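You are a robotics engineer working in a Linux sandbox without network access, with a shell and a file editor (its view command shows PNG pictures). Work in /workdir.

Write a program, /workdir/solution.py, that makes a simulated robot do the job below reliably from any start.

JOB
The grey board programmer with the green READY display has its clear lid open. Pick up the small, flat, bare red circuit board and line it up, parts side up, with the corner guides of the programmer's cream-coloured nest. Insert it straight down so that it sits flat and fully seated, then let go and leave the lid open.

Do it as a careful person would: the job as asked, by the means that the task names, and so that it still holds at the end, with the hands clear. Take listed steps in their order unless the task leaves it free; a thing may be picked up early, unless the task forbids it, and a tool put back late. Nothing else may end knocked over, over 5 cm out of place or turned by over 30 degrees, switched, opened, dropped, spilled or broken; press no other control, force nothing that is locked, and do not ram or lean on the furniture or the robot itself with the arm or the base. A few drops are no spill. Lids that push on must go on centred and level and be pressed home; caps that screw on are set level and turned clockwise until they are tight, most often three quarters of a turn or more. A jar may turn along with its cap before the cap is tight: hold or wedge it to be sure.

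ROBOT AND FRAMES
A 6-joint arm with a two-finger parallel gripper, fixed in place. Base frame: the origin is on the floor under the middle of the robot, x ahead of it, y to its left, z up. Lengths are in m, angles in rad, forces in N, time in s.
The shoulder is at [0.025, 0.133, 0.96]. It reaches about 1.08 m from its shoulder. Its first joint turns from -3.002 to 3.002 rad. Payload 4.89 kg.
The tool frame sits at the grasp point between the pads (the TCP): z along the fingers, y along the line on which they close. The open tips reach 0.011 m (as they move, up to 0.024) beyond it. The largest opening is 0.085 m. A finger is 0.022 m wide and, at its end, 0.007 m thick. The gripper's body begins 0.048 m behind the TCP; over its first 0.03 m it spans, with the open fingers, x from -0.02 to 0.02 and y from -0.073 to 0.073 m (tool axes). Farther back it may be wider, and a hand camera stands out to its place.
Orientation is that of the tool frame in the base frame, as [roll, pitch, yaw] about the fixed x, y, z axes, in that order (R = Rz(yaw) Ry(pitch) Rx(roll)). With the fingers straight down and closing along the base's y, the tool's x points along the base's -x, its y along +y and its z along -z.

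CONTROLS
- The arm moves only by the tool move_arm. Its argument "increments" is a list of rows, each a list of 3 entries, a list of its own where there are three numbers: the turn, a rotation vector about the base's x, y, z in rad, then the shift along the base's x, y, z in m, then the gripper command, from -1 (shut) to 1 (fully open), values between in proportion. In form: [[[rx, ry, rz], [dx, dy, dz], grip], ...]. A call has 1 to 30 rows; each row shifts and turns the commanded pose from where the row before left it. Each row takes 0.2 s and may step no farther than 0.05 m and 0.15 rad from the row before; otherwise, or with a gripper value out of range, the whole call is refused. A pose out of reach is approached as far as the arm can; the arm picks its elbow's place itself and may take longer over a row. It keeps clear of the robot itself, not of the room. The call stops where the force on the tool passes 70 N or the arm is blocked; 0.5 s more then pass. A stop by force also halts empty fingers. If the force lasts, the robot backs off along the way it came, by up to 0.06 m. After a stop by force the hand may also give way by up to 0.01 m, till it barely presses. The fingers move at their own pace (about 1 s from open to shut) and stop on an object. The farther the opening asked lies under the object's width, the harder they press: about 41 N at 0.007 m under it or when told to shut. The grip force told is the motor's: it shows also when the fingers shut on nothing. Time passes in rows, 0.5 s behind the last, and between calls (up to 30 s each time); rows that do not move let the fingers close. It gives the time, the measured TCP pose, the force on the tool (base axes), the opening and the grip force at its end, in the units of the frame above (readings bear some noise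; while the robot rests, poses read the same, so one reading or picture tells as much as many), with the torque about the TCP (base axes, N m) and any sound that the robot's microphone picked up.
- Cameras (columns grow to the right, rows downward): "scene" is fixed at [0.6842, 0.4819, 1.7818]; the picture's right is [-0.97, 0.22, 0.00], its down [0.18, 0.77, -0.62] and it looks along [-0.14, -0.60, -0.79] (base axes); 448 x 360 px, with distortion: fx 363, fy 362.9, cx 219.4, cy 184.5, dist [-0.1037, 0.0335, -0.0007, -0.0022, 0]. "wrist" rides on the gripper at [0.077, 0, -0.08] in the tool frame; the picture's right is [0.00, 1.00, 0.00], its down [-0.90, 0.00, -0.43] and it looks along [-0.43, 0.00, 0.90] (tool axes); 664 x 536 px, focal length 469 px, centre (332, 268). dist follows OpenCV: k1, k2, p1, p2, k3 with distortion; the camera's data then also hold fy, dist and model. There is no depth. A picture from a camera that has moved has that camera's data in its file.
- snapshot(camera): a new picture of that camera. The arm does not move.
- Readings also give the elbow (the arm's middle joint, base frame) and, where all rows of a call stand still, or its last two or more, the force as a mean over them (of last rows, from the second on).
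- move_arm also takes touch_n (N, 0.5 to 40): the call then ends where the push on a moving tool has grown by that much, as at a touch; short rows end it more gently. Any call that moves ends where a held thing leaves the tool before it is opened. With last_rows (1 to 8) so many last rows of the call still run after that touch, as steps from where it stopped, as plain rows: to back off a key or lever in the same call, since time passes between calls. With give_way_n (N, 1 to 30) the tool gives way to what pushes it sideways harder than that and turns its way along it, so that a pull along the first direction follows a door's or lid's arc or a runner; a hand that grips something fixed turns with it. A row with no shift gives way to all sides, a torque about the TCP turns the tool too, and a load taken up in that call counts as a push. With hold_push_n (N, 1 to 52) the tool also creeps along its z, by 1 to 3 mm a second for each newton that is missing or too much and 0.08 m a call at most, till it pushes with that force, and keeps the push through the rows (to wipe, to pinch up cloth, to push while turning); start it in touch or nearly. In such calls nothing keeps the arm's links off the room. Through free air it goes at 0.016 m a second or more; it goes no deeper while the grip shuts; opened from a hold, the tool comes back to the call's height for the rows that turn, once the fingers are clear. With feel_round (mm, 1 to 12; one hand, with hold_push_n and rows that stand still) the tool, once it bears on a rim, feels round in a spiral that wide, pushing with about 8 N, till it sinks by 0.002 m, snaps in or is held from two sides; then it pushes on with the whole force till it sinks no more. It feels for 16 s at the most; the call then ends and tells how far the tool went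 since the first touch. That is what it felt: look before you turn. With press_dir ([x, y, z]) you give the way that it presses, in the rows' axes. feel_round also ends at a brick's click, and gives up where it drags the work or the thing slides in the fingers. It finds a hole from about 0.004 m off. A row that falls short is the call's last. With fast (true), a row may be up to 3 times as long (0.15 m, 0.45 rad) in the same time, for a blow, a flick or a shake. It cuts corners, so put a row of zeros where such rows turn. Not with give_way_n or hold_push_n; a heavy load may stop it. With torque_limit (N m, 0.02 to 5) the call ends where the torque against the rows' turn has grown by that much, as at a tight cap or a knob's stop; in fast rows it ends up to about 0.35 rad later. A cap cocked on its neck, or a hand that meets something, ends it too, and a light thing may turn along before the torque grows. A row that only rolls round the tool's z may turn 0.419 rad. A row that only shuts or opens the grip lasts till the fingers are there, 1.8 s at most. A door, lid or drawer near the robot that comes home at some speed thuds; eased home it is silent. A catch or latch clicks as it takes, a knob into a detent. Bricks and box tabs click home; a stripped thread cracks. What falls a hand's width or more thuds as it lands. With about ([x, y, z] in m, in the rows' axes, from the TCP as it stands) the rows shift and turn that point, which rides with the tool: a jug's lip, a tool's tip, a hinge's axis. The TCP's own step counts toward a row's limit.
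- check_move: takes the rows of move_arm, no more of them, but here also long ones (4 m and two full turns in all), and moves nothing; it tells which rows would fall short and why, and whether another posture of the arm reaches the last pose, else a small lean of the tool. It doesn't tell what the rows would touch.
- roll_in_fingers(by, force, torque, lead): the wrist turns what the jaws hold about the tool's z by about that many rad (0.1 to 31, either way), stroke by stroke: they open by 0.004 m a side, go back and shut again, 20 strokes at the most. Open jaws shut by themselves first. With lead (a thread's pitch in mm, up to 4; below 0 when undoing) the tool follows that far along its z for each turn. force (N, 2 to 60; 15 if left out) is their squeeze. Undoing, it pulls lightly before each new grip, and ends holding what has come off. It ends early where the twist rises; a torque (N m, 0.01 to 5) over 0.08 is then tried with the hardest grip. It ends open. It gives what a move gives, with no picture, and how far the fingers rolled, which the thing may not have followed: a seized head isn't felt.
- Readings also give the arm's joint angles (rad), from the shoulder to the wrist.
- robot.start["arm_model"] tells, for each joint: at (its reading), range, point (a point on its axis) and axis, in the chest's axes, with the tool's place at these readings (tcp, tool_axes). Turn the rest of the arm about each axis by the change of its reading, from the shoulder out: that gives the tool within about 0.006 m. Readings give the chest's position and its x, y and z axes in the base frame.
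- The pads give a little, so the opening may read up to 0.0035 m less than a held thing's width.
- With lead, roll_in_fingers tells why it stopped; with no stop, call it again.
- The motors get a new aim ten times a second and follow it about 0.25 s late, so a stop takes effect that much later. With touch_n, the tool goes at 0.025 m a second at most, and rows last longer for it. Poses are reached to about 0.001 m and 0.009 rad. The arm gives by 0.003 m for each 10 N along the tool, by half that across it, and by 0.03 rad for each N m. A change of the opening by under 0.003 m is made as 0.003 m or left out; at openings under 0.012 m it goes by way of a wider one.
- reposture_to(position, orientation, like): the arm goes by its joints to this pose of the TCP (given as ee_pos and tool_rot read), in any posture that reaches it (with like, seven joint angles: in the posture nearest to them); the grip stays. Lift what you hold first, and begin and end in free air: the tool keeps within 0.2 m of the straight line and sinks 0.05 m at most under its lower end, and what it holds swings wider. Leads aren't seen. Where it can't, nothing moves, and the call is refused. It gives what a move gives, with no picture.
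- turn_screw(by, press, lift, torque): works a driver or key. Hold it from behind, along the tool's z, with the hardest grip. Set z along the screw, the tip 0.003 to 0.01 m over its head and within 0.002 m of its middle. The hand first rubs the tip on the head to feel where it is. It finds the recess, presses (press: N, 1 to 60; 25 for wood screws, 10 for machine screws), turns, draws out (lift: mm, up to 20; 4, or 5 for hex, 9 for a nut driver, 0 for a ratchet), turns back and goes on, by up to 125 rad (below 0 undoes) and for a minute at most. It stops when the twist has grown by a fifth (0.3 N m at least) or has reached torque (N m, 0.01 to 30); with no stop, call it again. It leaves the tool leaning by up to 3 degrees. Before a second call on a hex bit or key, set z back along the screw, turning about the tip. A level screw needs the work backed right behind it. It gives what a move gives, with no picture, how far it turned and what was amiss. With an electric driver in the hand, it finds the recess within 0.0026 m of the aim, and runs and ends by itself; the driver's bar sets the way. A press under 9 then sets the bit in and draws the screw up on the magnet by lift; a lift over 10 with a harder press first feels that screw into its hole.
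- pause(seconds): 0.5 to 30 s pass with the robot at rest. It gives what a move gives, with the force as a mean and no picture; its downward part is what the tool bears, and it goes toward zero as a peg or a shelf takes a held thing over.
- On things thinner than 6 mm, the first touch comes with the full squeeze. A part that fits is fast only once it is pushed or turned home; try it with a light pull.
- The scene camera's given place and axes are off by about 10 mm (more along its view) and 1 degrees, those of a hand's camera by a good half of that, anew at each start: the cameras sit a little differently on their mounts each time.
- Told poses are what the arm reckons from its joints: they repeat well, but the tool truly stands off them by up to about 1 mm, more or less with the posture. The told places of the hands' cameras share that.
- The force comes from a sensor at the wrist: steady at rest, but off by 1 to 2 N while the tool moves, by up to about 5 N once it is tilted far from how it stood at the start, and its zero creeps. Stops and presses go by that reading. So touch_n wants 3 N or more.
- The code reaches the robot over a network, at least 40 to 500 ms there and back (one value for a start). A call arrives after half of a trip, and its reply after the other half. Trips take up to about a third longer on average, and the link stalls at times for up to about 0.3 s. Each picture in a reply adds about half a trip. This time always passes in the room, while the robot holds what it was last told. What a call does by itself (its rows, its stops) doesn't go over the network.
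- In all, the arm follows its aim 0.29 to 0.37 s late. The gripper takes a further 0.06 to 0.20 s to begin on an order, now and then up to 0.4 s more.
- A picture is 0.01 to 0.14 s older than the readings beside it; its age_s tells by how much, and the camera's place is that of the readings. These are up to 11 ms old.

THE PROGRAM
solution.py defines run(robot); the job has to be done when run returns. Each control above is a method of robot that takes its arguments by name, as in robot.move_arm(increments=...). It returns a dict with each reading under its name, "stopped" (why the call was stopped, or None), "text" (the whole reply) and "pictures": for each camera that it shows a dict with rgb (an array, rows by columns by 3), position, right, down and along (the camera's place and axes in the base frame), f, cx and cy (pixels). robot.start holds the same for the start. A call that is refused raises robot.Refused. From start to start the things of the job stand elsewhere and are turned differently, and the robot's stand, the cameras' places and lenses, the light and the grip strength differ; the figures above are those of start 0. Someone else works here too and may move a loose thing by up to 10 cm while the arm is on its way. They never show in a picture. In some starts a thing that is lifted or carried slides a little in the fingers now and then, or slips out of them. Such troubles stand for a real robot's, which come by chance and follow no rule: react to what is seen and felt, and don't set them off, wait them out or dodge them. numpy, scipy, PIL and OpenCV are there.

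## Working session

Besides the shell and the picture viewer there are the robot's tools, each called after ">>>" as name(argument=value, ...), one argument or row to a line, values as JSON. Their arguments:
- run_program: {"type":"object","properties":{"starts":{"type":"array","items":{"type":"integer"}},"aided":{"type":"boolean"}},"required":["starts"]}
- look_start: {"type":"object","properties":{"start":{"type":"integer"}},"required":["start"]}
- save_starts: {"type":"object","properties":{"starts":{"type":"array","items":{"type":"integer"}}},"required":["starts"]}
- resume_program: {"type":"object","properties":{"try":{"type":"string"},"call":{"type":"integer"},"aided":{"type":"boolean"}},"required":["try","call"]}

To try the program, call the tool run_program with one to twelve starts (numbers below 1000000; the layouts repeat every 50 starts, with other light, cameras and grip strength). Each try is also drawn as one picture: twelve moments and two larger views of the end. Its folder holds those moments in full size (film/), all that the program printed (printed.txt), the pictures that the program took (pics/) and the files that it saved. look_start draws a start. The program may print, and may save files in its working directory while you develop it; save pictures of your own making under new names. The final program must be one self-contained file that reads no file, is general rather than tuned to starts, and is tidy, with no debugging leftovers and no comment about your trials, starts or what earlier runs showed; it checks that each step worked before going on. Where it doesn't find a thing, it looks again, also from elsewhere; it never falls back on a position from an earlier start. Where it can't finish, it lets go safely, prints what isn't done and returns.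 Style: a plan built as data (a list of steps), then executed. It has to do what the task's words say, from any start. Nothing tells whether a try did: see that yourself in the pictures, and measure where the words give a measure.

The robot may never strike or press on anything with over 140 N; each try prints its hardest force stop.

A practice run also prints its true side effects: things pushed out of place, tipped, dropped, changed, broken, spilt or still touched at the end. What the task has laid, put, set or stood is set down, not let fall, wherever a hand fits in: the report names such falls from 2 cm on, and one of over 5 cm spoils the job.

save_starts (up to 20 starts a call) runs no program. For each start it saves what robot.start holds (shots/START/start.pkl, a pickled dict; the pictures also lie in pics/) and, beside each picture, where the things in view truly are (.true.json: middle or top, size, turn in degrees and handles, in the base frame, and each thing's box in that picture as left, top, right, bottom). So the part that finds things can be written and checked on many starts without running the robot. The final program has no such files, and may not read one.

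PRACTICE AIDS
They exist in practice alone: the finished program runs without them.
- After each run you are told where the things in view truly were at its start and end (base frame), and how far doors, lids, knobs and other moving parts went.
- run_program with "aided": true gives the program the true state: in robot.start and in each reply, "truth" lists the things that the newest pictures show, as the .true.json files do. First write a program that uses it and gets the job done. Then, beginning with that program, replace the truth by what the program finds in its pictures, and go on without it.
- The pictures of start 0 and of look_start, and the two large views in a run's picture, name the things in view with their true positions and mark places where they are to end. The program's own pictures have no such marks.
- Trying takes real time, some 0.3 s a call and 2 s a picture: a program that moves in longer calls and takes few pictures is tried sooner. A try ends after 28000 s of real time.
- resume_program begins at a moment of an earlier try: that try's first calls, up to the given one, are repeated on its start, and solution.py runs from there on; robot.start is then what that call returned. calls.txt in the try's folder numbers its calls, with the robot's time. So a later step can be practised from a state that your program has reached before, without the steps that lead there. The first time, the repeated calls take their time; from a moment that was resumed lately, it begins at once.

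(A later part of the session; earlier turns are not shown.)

>>> run_program(
  starts=[271,47,272,273,274,275,276,277,278,279,280,281],
)

```text
start 271: the program ran to its end; ended at 105 s after 91 calls; force stops 0; side effects: none; picture: runs/048_start271/film.png
truly, at the start (base frame, m): circuit board middle [0.85, -0.043, 0.906], turned -177.0 degrees; programmer's nest top [0.797, -0.3, 0.942], turned -90.0 degrees
truly, at the end (base frame, m): circuit board middle [0.797, -0.3, 0.945], turned -90.0 degrees; programmer's nest top [0.797, -0.3, 0.942], turned -90.0 degrees
truly, parts that move: programmer lid turns from 0 (shut) to 105 (open) degrees: 105 at the start, 105 to 105 on the way, 105 at the end; flash button slides from 0 (shut) to 2 (open) mm: -0 at the start, -0 to -0 on the way, -0 at the end; hand pump plunger slides from 0 (shut) to 35 (open) mm: -0 at the start, -0 to -0 on the way, -0 at the end; red vent tap turns from 0 (shut) to 90 (open) degrees: 90 at the start, 90 to 90 on the way, 90 at the end; ribbed union nut turns from 0 (shut) to 360 (open) degrees: -0 at the start, -0 to -0 on the way, -0 at the end; board test button slides from 0 (shut) to 0 (open) mm: -0 at the start, -0 to -0 on the way, -0 at the end
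carry it over the nest: stopped in row 10: the held thing left the tool
The board is seated in the nest and the hand is clear.

start 47: the program ran to its end; ended at 119 s after 91 calls; force stops 0; side effects: none; picture: runs/048_start47/film.png
truly, at the start (base frame, m): circuit board middle [0.813, -0.024, 0.906], turned -3.0 degrees; programmer's nest top [0.747, -0.25, 0.942], turned -90.0 degrees; probe lead plug middle [0.77, 0.221, 0.905], turned 76.0 degrees; display lens middle [0.73, -0.03, 0.904], turned -90.0 degrees; white probe lead middle [0.795, 0.235, 0.905]
truly, at the end (base frame, m): circuit board middle [0.747, -0.25, 0.945], turned -90.0 degrees; programmer's nest top [0.747, -0.25, 0.942], turned -90.0 degrees; probe lead plug middle [0.77, 0.221, 0.905], turned 76.0 degrees; display lens middle [0.73, -0.03, 0.904], turned -90.0 degrees; white probe lead middle [0.795, 0.235, 0.905]
truly, parts that move: meter power button slides from 0 (shut) to 1 (open) mm: -0 at the start, -0 to -0 on the way, -0 at the end; brass union nut turns from 0 (shut) to 360 (open) degrees: 0 at the start, 0 to 0 on the way, 0 at the end; grey union nut turns from 0 (shut) to 360 (open) degrees: -0 at the start, -0 to -0 on the way, -0 at the end; programmer lid turns from 0 (shut) to 105 (open) degrees: 105 at the start, 105 to 105 on the way, 105 at the end; flash button slides from 0 (shut) to 2 (open) mm: -0 at the start, -0 to -0 on the way, -0 at the end; hand pump plunger slides from 0 (shut) to 35 (open) mm: -0 at the start, -0 to -0 on the way, -0 at the end; red vent tap turns from 0 (shut) to 90 (open) degrees: 90 at the start, 90 to 90 on the way, 90 at the end; ribbed union nut turns from 0 (shut) to 360 (open) degrees: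 0 at the start, 0 to 0 on the way, 0 at the end
pinch the board: the board isn't where it was
The board is seated in the nest and the hand is clear.

start 272: the program ran to its end; ended at 135 s after 92 calls; force stops 0; side effects: none; picture: runs/048_start272/film.png
truly, at the start (base frame, m): circuit board middle [1.011, 0.034, 0.906], turned 175.0 degrees; programmer's nest top [0.697, -0.35, 0.942], turned -90.0 degrees; flash button middle [0.627, -0.393, 0.943], slid to -0.0 (shut 0.0, open 0.002); programmer lid middle [0.77, -0.35, 1.008], turned to 105.0 degrees (shut 0.0, open 105.0); display lens middle [0.68, -0.13, 0.904], turned -90.0 degrees; board programmer middle [0.685, -0.35, 0.927], turned -90.0 degrees; hand pump plunger middle [0.716, -0.51, 1.022], slid to -0.0 (shut 0.0, open 0.035)
truly, at the end (base frame, m): circuit board middle [0.697, -0.35, 0.945], turned -90.0 degrees; programmer's nest top [0.697, -0.35, 0.942], turned -90.0 degrees; flash button middle [0.627, -0.393, 0.943], slid to -0.0 (shut 0.0, open 0.002); display lens middle [0.68, -0.13, 0.904], turned -90.0 degrees; programmer lid middle [0.77, -0.35, 1.008], turned to 105.0 degrees (shut 0.0, open 105.0); board programmer middle [0.685, -0.35, 0.927], turned -90.0 degrees; hand pump plunger middle [0.716, -0.51, 1.022], slid to -0.0 (shut 0.0, open 0.035); four-pin plug middle [0.817, -0.048, 0.905], turned 20.0 degrees
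truly, parts that move: flash button slides from 0 (shut) to 2 (open) mm: -0 at the start, -0 to -0 on the way, -0 at the end; programmer lid turns from 0 (shut) to 105 (open) degrees: 105 at the start, 105 to 105 on the way, 105 at the end; hand pump plunger slides from 0 (shut) to 35 (open) mm: -0 at the start, -0 to -0 on the way, -0 at the end; red vent tap turns from 0 (shut) to 90 (open) degrees: 90 at the start, 90 to 90 on the way, 90 at the end; ribbed union nut turns from 0 (shut) to 360 (open) degrees: -0 at the start, -0 to -0 on the way, -0 at the end; grey union nut turns from 0 (shut) to 360 (open) degrees: 0 at the start, 0 to 0 on the way, 0 at the end; board test button slides from 0 (shut) to 0 (open) mm: -0 at the start, -0 to -0 on the way, -0 at the end
check the grip: this grip doesn't fit the nest, so the board is laid down for a new one
The board is seated in the nest and the hand is clear.

start 273: the program ran to its end; ended at 118 s after 78 calls; force stops 0; side effects: none; picture: runs/048_start273/film.png
truly, at the start (base frame, m): circuit board middle [0.835, 0.01, 0.906], turned 135.0 degrees; programmer's nest top [0.847, -0.3, 0.942], turned -90.0 degrees
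truly, at the end (base frame, m): circuit board middle [0.847, -0.3, 0.945], turned -90.0 degrees; programmer's nest top [0.847, -0.3, 0.942], turned -90.0 degrees
truly, parts that move: programmer lid turns from 0 (shut) to 105 (open) degrees: 105 at the start, 105 to 105 on the way, 105 at the end; flash button slides from 0 (shut) to 2 (open) mm: -0 at the start, -0 to -0 on the way, -0 at the end; hand pump plunger slides from 0 (shut) to 35 (open) mm: -0 at the start, -0 to -0 on the way, -0 at the end; red vent tap turns from 0 (shut) to 90 (open) degrees: 90 at the start, 90 to 90 on the way, 90 at the end; ribbed union nut turns from 0 (shut) to 360 (open) degrees: -0 at the start, -0 to -0 on the way, -0 at the end; grey union nut turns from 0 (shut) to 360 (open) degrees: 0 at the start, 0 to 0 on the way, 0 at the end; meter power button slides from 0 (shut) to 1 (open) mm: -0 at the start, -0 to -0 on the way, -0 at the end; board test button slides from 0 (shut) to 0 (open) mm: -0 at the start, -0 to -0 on the way, -0 at the end
pinch the board: the board isn't where it was
The board is seated in the nest and the hand is clear.

start 274: the program ran to its end; ended at 156 s after 120 calls; force stops 0; side effects: none; picture: runs/048_start274/film.png
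truly, at the start (base frame, m): circuit board middle [1.007, -0.009, 0.906], turned 48.0 degrees; programmer's nest top [0.697, -0.45, 0.942], turned -90.0 degrees; display lens middle [0.68, -0.23, 0.904], turned -90.0 degrees; board programmer middle [0.685, -0.45, 0.927], turned -90.0 degrees; programmer lid middle [0.77, -0.45, 1.008], turned to 105.0 degrees (shut 0.0, open 105.0)
truly, at the end (base frame, m): circuit board middle [0.697, -0.45, 0.945], turned -90.0 degrees; programmer's nest top [0.697, -0.45, 0.942], turned -90.0 degrees; flash button middle [0.627, -0.493, 0.943], slid to -0.0 (shut 0.0, open 0.002); display lens middle [0.68, -0.23, 0.904], turned -90.0 degrees; board programmer middle [0.685, -0.45, 0.927], turned -90.0 degrees; programmer lid middle [0.77, -0.45, 1.008], turned to 105.0 degrees (shut 0.0, open 105.0)
truly, parts that move: programmer lid turns from 0 (shut) to 105 (open) degrees: 105 at the start, 105 to 105 on the way, 105 at the end; hand pump plunger slides from 0 (shut) to 35 (open) mm: -0 at the start, -0 to -0 on the way, -0 at the end; red vent tap turns from 0 (shut) to 90 (open) degrees: 90 at the start, 90 to 90 on the way, 90 at the end; flash button slides from 0 (shut) to 2 (open) mm: -0 at the start, -0 to -0 on the way, -0 at the end; ribbed union nut turns from 0 (shut) to 360 (open) degrees: 0 at the start, 0 to 0 on the way, 0 at the end; grey union nut turns from 0 (shut) to 360 (open) degrees: 0 at the start, 0 to 0 on the way, 0 at the end; board test button slides from 0 (shut) to 0 (open) mm: -0 at the start, -0 to -0 on the way, -0 at the end
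check the grip: this grip doesn't fit the nest, so the board is laid down for a new one
carry the board to the programmer: stopped in row 1: the held thing left the tool
The board is seated in the nest and the hand is clear.

start 275: the program ran to its end; ended at 84 s after 65 calls; force stops 0; side effects: none; picture: runs/048_start275/film.png
truly, at the start (base frame, m): circuit board middle [0.937, 0.031, 0.906], turned 37.0 degrees; programmer's nest top [0.747, -0.2, 0.942], turned -90.0 degrees
truly, at the end (base frame, m): circuit board middle [0.747, -0.2, 0.945], turned -90.0 degrees; programmer's nest top [0.747, -0.2, 0.942], turned -90.0 degrees
truly, parts that move: programmer lid turns from 0 (shut) to 105 (open) degrees: 105 at the start, 105 to 105 on the way, 105 at the end; hand pump plunger slides from 0 (shut) to 35 (open) mm: -0 at the start, -0 to -0 on the way, -0 at the end; red vent tap turns from 0 (shut) to 90 (open) degrees: 90 at the start, 90 to 90 on the way, 90 at the end; flash button slides from 0 (shut) to 2 (open) mm: -0 at the start, -0 to -0 on the way, -0 at the end; ribbed union nut turns from 0 (shut) to 360 (open) degrees: 0 at the start, 0 to 0 on the way, 0 at the end; board test button slides from 0 (shut) to 0 (open) mm: -0 at the start, -0 to -0 on the way, -0 at the end
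The board is seated in the nest and the hand is clear.

start 276: the program ran to its end; ended at 105 s after 87 calls; force stops 0; side effects: none; picture: runs/048_start276/film.png
truly, at the start (base frame, m): circuit board middle [0.798, 0.159, 0.906], turned 144.0 degrees; programmer's nest top [0.797, -0.2, 0.942], turned -90.0 degrees; flash button middle [0.727, -0.243, 0.943], slid to -0.0 (shut 0.0, open 0.002); hand pump plunger middle [0.816, -0.36, 1.022], slid to -0.0 (shut 0.0, open 0.035); board programmer middle [0.785, -0.2, 0.927], turned -90.0 degrees; programmer lid middle [0.87, -0.2, 1.008], turned to 105.0 degrees (shut 0.0, open 105.0); red vent tap middle [0.772, -0.442, 0.953], turned to 90.0 degrees (shut 0.0, open 90.0); air proof tester middle [0.78, -0.4, 0.942], turned -90.0 degrees; brass port plug middle [0.816, -0.434, 0.96], turned -90.0 degrees; display lens middle [0.78, 0.02, 0.904], turned -90.0 degrees
truly, at the end (base frame, m): circuit board middle [0.797, -0.2, 0.945], turned -90.0 degrees; programmer's nest top [0.797, -0.2, 0.942], turned -90.0 degrees; flash button middle [0.727, -0.243, 0.943], slid to -0.0 (shut 0.0, open 0.002); hand pump plunger middle [0.816, -0.36, 1.022], slid to -0.0 (shut 0.0, open 0.035); board programmer middle [0.785, -0.2, 0.927], turned -90.0 degrees; programmer lid middle [0.87, -0.2, 1.008], turned to 105.0 degrees (shut 0.0, open 105.0); red vent tap middle [0.772, -0.442, 0.953], turned to 90.0 degrees (shut 0.0, open 90.0); air proof tester middle [0.78, -0.4, 0.942], turned -90.0 degrees; brass port plug middle [0.816, -0.434, 0.96], turned -90.0 degrees; display lens middle [0.78, 0.02, 0.904], turned -90.0 degrees
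truly, parts that move: flash button slides from 0 (shut) to 2 (open) mm: -0 at the start, -0 to -0 on the way, -0 at the end; hand pump plunger slides from 0 (shut) to 35 (open) mm: -0 at the start, -0 to -0 on the way, -0 at the end; programmer lid turns from 0 (shut) to 105 (open) degrees: 105 at the start, 105 to 105 on the way, 105 at the end; red vent tap turns from 0 (shut) to 90 (open) degrees: 90 at the start, 90 to 90 on the way, 90 at the end; ribbed union nut turns from 0 (shut) to 360 (open) degrees: -0 at the start, -0 to -0 on the way, -0 at the end; board test button slides from 0 (shut) to 0 (open) mm: -0 at the start, -0 to -0 on the way, -0 at the end
pinch the board: the board isn't where it was
The board is seated in the nest and the hand is clear.

start 277: the program ran to its end; ended at 146 s after 111 calls; force stops 0; side effects: none; picture: runs/048_start277/film.png
truly, at the start (base frame, m): circuit board middle [1.086, 0.022, 0.906], turned 174.0 degrees; programmer's nest top [0.847, -0.2, 0.942], turned -90.0 degrees
truly, at the end (base frame, m): circuit board middle [0.847, -0.2, 0.945], turned -90.0 degrees; programmer's nest top [0.847, -0.2, 0.942], turned -90.0 degrees
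truly, parts that move: programmer lid turns from 0 (shut) to 105 (open) degrees: 105 at the start, 105 to 105 on the way, 105 at the end; hand pump plunger slides from 0 (shut) to 35 (open) mm: -0 at the start, -0 to -0 on the way, -0 at the end; flash button slides from 0 (shut) to 2 (open) mm: -0 at the start, -0 to -0 on the way, -0 at the end; red vent tap turns from 0 (shut) to 90 (open) degrees: 90 at the start, 90 to 90 on the way, 90 at the end; ribbed union nut turns from 0 (shut) to 360 (open) degrees: -0 at the start, -0 to -0 on the way, -0 at the end; grey union nut turns from 0 (shut) to 360 (open) degrees: 0 at the start, 0 to 0 on the way, 0 at the end; board test button slides from 0 (shut) to 0 (open) mm: -0 at the start, -0 to -0 on the way, -0 at the end
pinch the board: the board isn't where it was
check the grip: this grip doesn't fit the nest, so the board is laid down for a new one
The board is seated in the nest and the hand is clear.

start 278: the program ran to its end; ended at 108 s after 93 calls; force stops 0; side effects: none; picture: runs/048_start278/film.png
truly, at the start (base frame, m): circuit board middle [0.728, 0.109, 0.906], turned 84.0 degrees; programmer's nest top [0.747, -0.25, 0.942], turned -90.0 degrees; flash button middle [0.677, -0.293, 0.943], slid to -0.0 (shut 0.0, open 0.002); hand pump plunger middle [0.766, -0.41, 1.022], slid to -0.0 (shut 0.0, open 0.035); board programmer middle [0.735, -0.25, 0.927], turned -90.0 degrees; programmer lid middle [0.82, -0.25, 1.008], turned to 105.0 degrees (shut 0.0, open 105.0); air proof tester middle [0.73, -0.45, 0.942], turned -90.0 degrees
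truly, at the end (base frame, m): circuit board middle [0.747, -0.25, 0.945], turned -90.0 degrees; programmer's nest top [0.747, -0.25, 0.942], turned -90.0 degrees; flash button middle [0.677, -0.293, 0.943], slid to -0.0 (shut 0.0, open 0.002); hand pump plunger middle [0.766, -0.41, 1.022], slid to -0.0 (shut 0.0, open 0.035); board programmer middle [0.735, -0.25, 0.927], turned -90.0 degrees; programmer lid middle [0.82, -0.25, 1.008], turned to 105.0 degrees (shut 0.0, open 105.0); air proof tester middle [0.73, -0.45, 0.942], turned -90.0 degrees
truly, parts that move: flash button slides from 0 (shut) to 2 (open) mm: -0 at the start, -0 to -0 on the way, -0 at the end; hand pump plunger slides from 0 (shut) to 35 (open) mm: -0 at the start, -0 to -0 on the way, -0 at the end; programmer lid turns from 0 (shut) to 105 (open) degrees: 105 at the start, 105 to 105 on the way, 105 at the end; red vent tap turns from 0 (shut) to 90 (open) degrees: 90 at the start, 90 to 90 on the way, 90 at the end; ribbed union nut turns from 0 (shut) to 360 (open) degrees: 0 at the start, 0 to 0 on the way, 0 at the end; meter power button slides from 0 (shut) to 1 (open) mm: -0 at the start, -0 to -0 on the way, -0 at the end; board test button slides from 0 (shut) to 0 (open) mm: -0 at the start, -0 to -0 on the way, -0 at the end; grey union nut turns from 0 (shut) to 360 (open) degrees: 0 at the start, 0 to 0 on the way, 0 at the end
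check the grip: this grip doesn't fit the nest, so the board is laid down for a new one
empty the hand: stopped in row 5: the held thing left the tool
The board is seated in the nest and the hand is clear.

start 279: the program ran to its end; ended at 142 s after 92 calls; force stops 0; side effects: none; picture: runs/048_start279/film.png
truly, at the start (base frame, m): circuit board middle [1.004, -0.04, 0.906], turned 153.0 degrees; programmer's nest top [0.797, -0.25, 0.942], turned -90.0 degrees; flash button middle [0.727, -0.293, 0.943], slid to -0.0 (shut 0.0, open 0.002); board programmer middle [0.785, -0.25, 0.927], turned -90.0 degrees; hand pump plunger middle [0.816, -0.41, 1.022], slid to -0.0 (shut 0.0, open 0.035); programmer lid middle [0.87, -0.25, 1.008], turned to 105.0 degrees (shut 0.0, open 105.0); display lens middle [0.78, -0.03, 0.904], turned -90.0 degrees; red vent tap middle [0.772, -0.492, 0.953], turned to 90.0 degrees (shut 0.0, open 90.0); air proof tester middle [0.78, -0.45, 0.942], turned -90.0 degrees
truly, at the end (base frame, m): circuit board middle [0.797, -0.25, 0.945], turned -90.0 degrees; programmer's nest top [0.797, -0.25, 0.942], turned -90.0 degrees; flash button middle [0.727, -0.293, 0.943], slid to -0.0 (shut 0.0, open 0.002); board programmer middle [0.785, -0.25, 0.927], turned -90.0 degrees; hand pump plunger middle [0.816, -0.41, 1.022], slid to -0.0 (shut 0.0, open 0.035); programmer lid middle [0.87, -0.25, 1.008], turned to 105.0 degrees (shut 0.0, open 105.0); display lens middle [0.78, -0.03, 0.904], turned -90.0 degrees; red vent tap middle [0.772, -0.492, 0.953], turned to 90.0 degrees (shut 0.0, open 90.0); air proof tester middle [0.78, -0.45, 0.942], turned -90.0 degrees
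truly, parts that move: flash button slides from 0 (shut) to 2 (open) mm: -0 at the start, -0 to -0 on the way, -0 at the end; hand pump plunger slides from 0 (shut) to 35 (open) mm: -0 at the start, -0 to -0 on the way, -0 at the end; programmer lid turns from 0 (shut) to 105 (open) degrees: 105 at the start, 105 to 105 on the way, 105 at the end; red vent tap turns from 0 (shut) to 90 (open) degrees: 90 at the start, 90 to 90 on the way, 90 at the end; ribbed union nut turns from 0 (shut) to 360 (open) degrees: -0 at the start, -0 to -0 on the way, -0 at the end; board test button slides from 0 (shut) to 0 (open) mm: -0 at the start, -0 to -0 on the way, -0 at the end
check the grip: this grip doesn't fit the nest, so the board is laid down for a new one
The board is seated in the nest and the hand is clear.

start 280: the program ran to its end; ended at 187 s after 118 calls; force stops 0; side effects: none; picture: runs/048_start280/film.png
truly, at the start (base frame, m): circuit board middle [1.091, 0.108, 0.906], turned -142.0 degrees; programmer's nest top [0.797, -0.3, 0.942], turned -90.0 degrees
truly, at the end (base frame, m): circuit board middle [0.797, -0.3, 0.945], turned -90.0 degrees; programmer's nest top [0.797, -0.3, 0.942], turned -90.0 degrees
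truly, parts that move: programmer lid turns from 0 (shut) to 105 (open) degrees: 105 at the start, 105 to 105 on the way, 105 at the end; flash button slides from 0 (shut) to 2 (open) mm: -0 at the start, -0 to -0 on the way, -0 at the end; hand pump plunger slides from 0 (shut) to 35 (open) mm: -0 at the start, -0 to -0 on the way, -0 at the end; red vent tap turns from 0 (shut) to 90 (open) degrees: 90 at the start, 90 to 90 on the way, 90 at the end; ribbed union nut turns from 0 (shut) to 360 (open) degrees: -0 at the start, -0.6 to -0 on the way, -0.2 at the end; grey union nut turns from 0 (shut) to 360 (open) degrees: 0 at the start, 0 to 0 on the way, 0 at the end; meter power button slides from 0 (shut) to 1 (open) mm: -0 at the start, -0 to -0 on the way, -0 at the end; board test button slides from 0 (shut) to 0 (open) mm: -0 at the start, -0 to -0 on the way, -0 at the end
check the grip: this grip doesn't fit the nest, so the board is laid down for a new one
pinch the board: the board isn't where it was
The board is seated in the nest and the hand is clear.

start 281: the program ran to its end; ended at 228 s after 130 calls; force stops 0; side effects: none; picture: runs/048_start281/film.png
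truly, at the start (base frame, m): circuit board middle [0.981, -0.181, 0.906], turned -146.0 degrees; programmer's nest top [0.697, -0.55, 0.942], turned -90.0 degrees; printed meter cover middle [0.715, 0.173, 0.928], turned 2.0 degrees; brass check valve middle [0.755, 0.1, 0.925], turned 96.0 degrees; probe lead plug middle [0.72, -0.079, 0.905], turned 76.0 degrees; white probe lead middle [0.745, -0.065, 0.905]
truly, at the end (base frame, m): circuit board middle [0.697, -0.55, 0.945], turned -90.0 degrees; programmer's nest top [0.697, -0.55, 0.942], turned -90.0 degrees; printed meter cover middle [0.715, 0.173, 0.928], turned 2.0 degrees; brass check valve middle [0.755, 0.1, 0.925], turned 96.0 degrees; probe lead plug middle [0.72, -0.079, 0.905], turned 76.0 degrees; white probe lead middle [0.745, -0.065, 0.905]
truly, parts that move: programmer lid turns from 0 (shut) to 105 (open) degrees: 105 at the start, 105 to 105 on the way, 105 at the end; hand pump plunger slides from 0 (shut) to 35 (open) mm: -0 at the start, -0 to -0 on the way, -0 at the end; red vent tap turns from 0 (shut) to 90 (open) degrees: 90 at the start, 90 to 90 on the way, 90 at the end; flash button slides from 0 (shut) to 2 (open) mm: -0 at the start, -0 to -0 on the way, -0 at the end; ribbed union nut turns from 0 (shut) to 360 (open) degrees: 0 at the start, 0 to 0 on the way, 0 at the end; grey union nut turns from 0 (shut) to 360 (open) degrees: 0 at the start, 0 to 0 on the way, 0 at the end; board test button slides from 0 (shut) to 0 (open) mm: -0 at the start, -0 to -0 on the way, -0 at the end
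pinch the board: the board isn't where it was
check the grip: this grip doesn't fit the nest, so the board is laid down for a new one
empty the hand: stopped in row 15: the held thing left the tool
check the grip: this grip doesn't fit the nest, so the board is laid down for a new one
The board is seated in the nest and the hand is clear.
```

```bash
cd /workdir && cmp solution.py final_v5.py && echo same && wc -l solution.py && ls runs | tail -14 && python -c "import ast;ast.parse(open('solution.py').read());print('parses')" && grep -nE "open\(|pickle|np\.load|imread|imwrite|truth" solution.py
```

```text
same
1228 solution.py
047_start270
047_start271
048_start271
048_start272
048_start273
048_start274
048_start275
048_start276
048_start277
048_start278
048_start279
048_start280
048_start281
048_start47
parses
```

```bash
cd /workdir && ls runs/048_start281 && cat runs/048_start281/printed.txt && ls runs/048_start281/film
```

```text
calls.txt
film
film.png
pics
printed.txt
solution.py
pinch the board: the board isn't where it was
check the grip: this grip doesn't fit the nest, so the board is laid down for a new one
empty the hand: stopped in row 15: the held thing left the tool
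check the grip: this grip doesn't fit the nest, so the board is laid down for a new one
The board is seated in the nest and the hand is clear.
00_0s.png
01_19s.png
02_30s.png
03_50s.png
04_71s.png
05_90s.png
06_104s.png
07_126s.png
08_149s.png
09_176s.png
10_195s.png
11_228s.png
```

View /workdir/runs/048_start281/film.png

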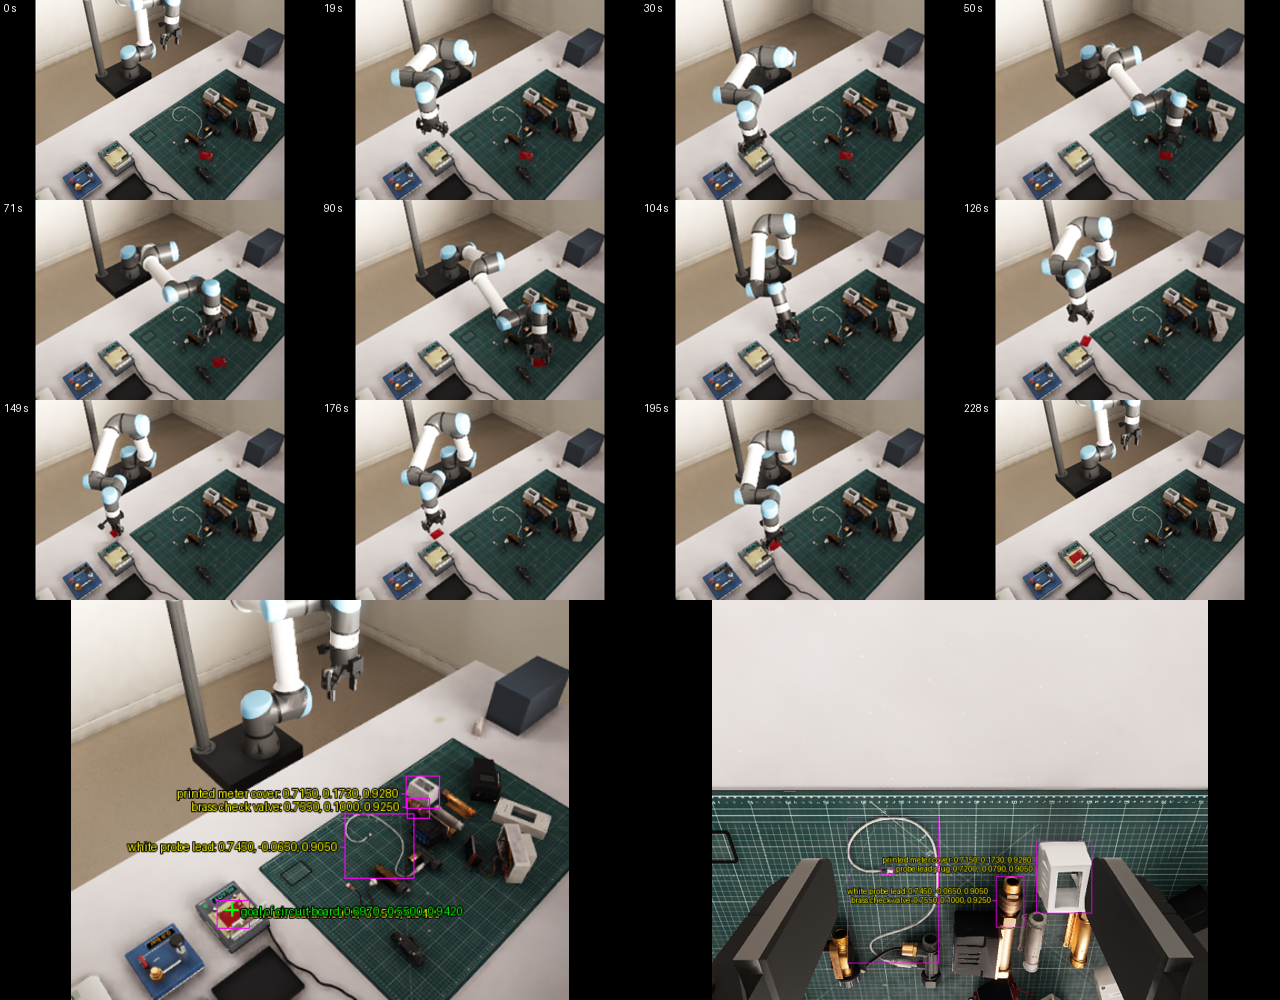

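```bash
cd /workdir && for d in runs/048_start*; do echo "== $d $(cmp -s $d/solution.py solution.py && echo same-program)"; cat $d/printed.txt; done
```

```text
== runs/048_start271 same-program
carry it over the nest: stopped in row 10: the held thing left the tool
The board is seated in the nest and the hand is clear.
== runs/048_start272 same-program
check the grip: this grip doesn't fit the nest, so the board is laid down for a new one
The board is seated in the nest and the hand is clear.
== runs/048_start273 same-program
pinch the board: the board isn't where it was
The board is seated in the nest and the hand is clear.
== runs/048_start274 same-program
check the grip: this grip doesn't fit the nest, so the board is laid down for a new one
carry the board to the programmer: stopped in row 1: the held thing left the tool
The board is seated in the nest and the hand is clear.
== runs/048_start275 same-program
The board is seated in the nest and the hand is clear.
== runs/048_start276 same-program
pinch the board: the board isn't where it was
The board is seated in the nest and the hand is clear.
== runs/048_start277 same-program
pinch the board: the board isn't where it was
check the grip: this grip doesn't fit the nest, so the board is laid down for a new one
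The board is seated in the nest and the hand is clear.
== runs/048_start278 same-program
check the grip: this grip doesn't fit the nest, so the board is laid down for a new one
empty the hand: stopped in row 5: the held thing left the tool
The board is seated in the nest and the hand is clear.
== runs/048_start279 same-program
check the grip: this grip doesn't fit the nest, so the board is laid down for a new one
The board is seated in the nest and the hand is clear.
== runs/048_start280 same-program
check the grip: this grip doesn't fit the nest, so the board is laid down for a new one
pinch the board: the board isn't where it was
The board is seated in the nest and the hand is clear.
== runs/048_start281 same-program
pinch the board: the board isn't where it was
check the grip: this grip doesn't fit the nest, so the board is laid down for a new one
empty the hand: stopped in row 15: the held thing left the tool
check the grip: this grip doesn't fit the nest, so the board is laid down for a new one
The board is seated in the nest and the hand is clear.
== runs/048_start47 same-program
pinch the board: the board isn't where it was
The board is seated in the nest and the hand is clear.
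```

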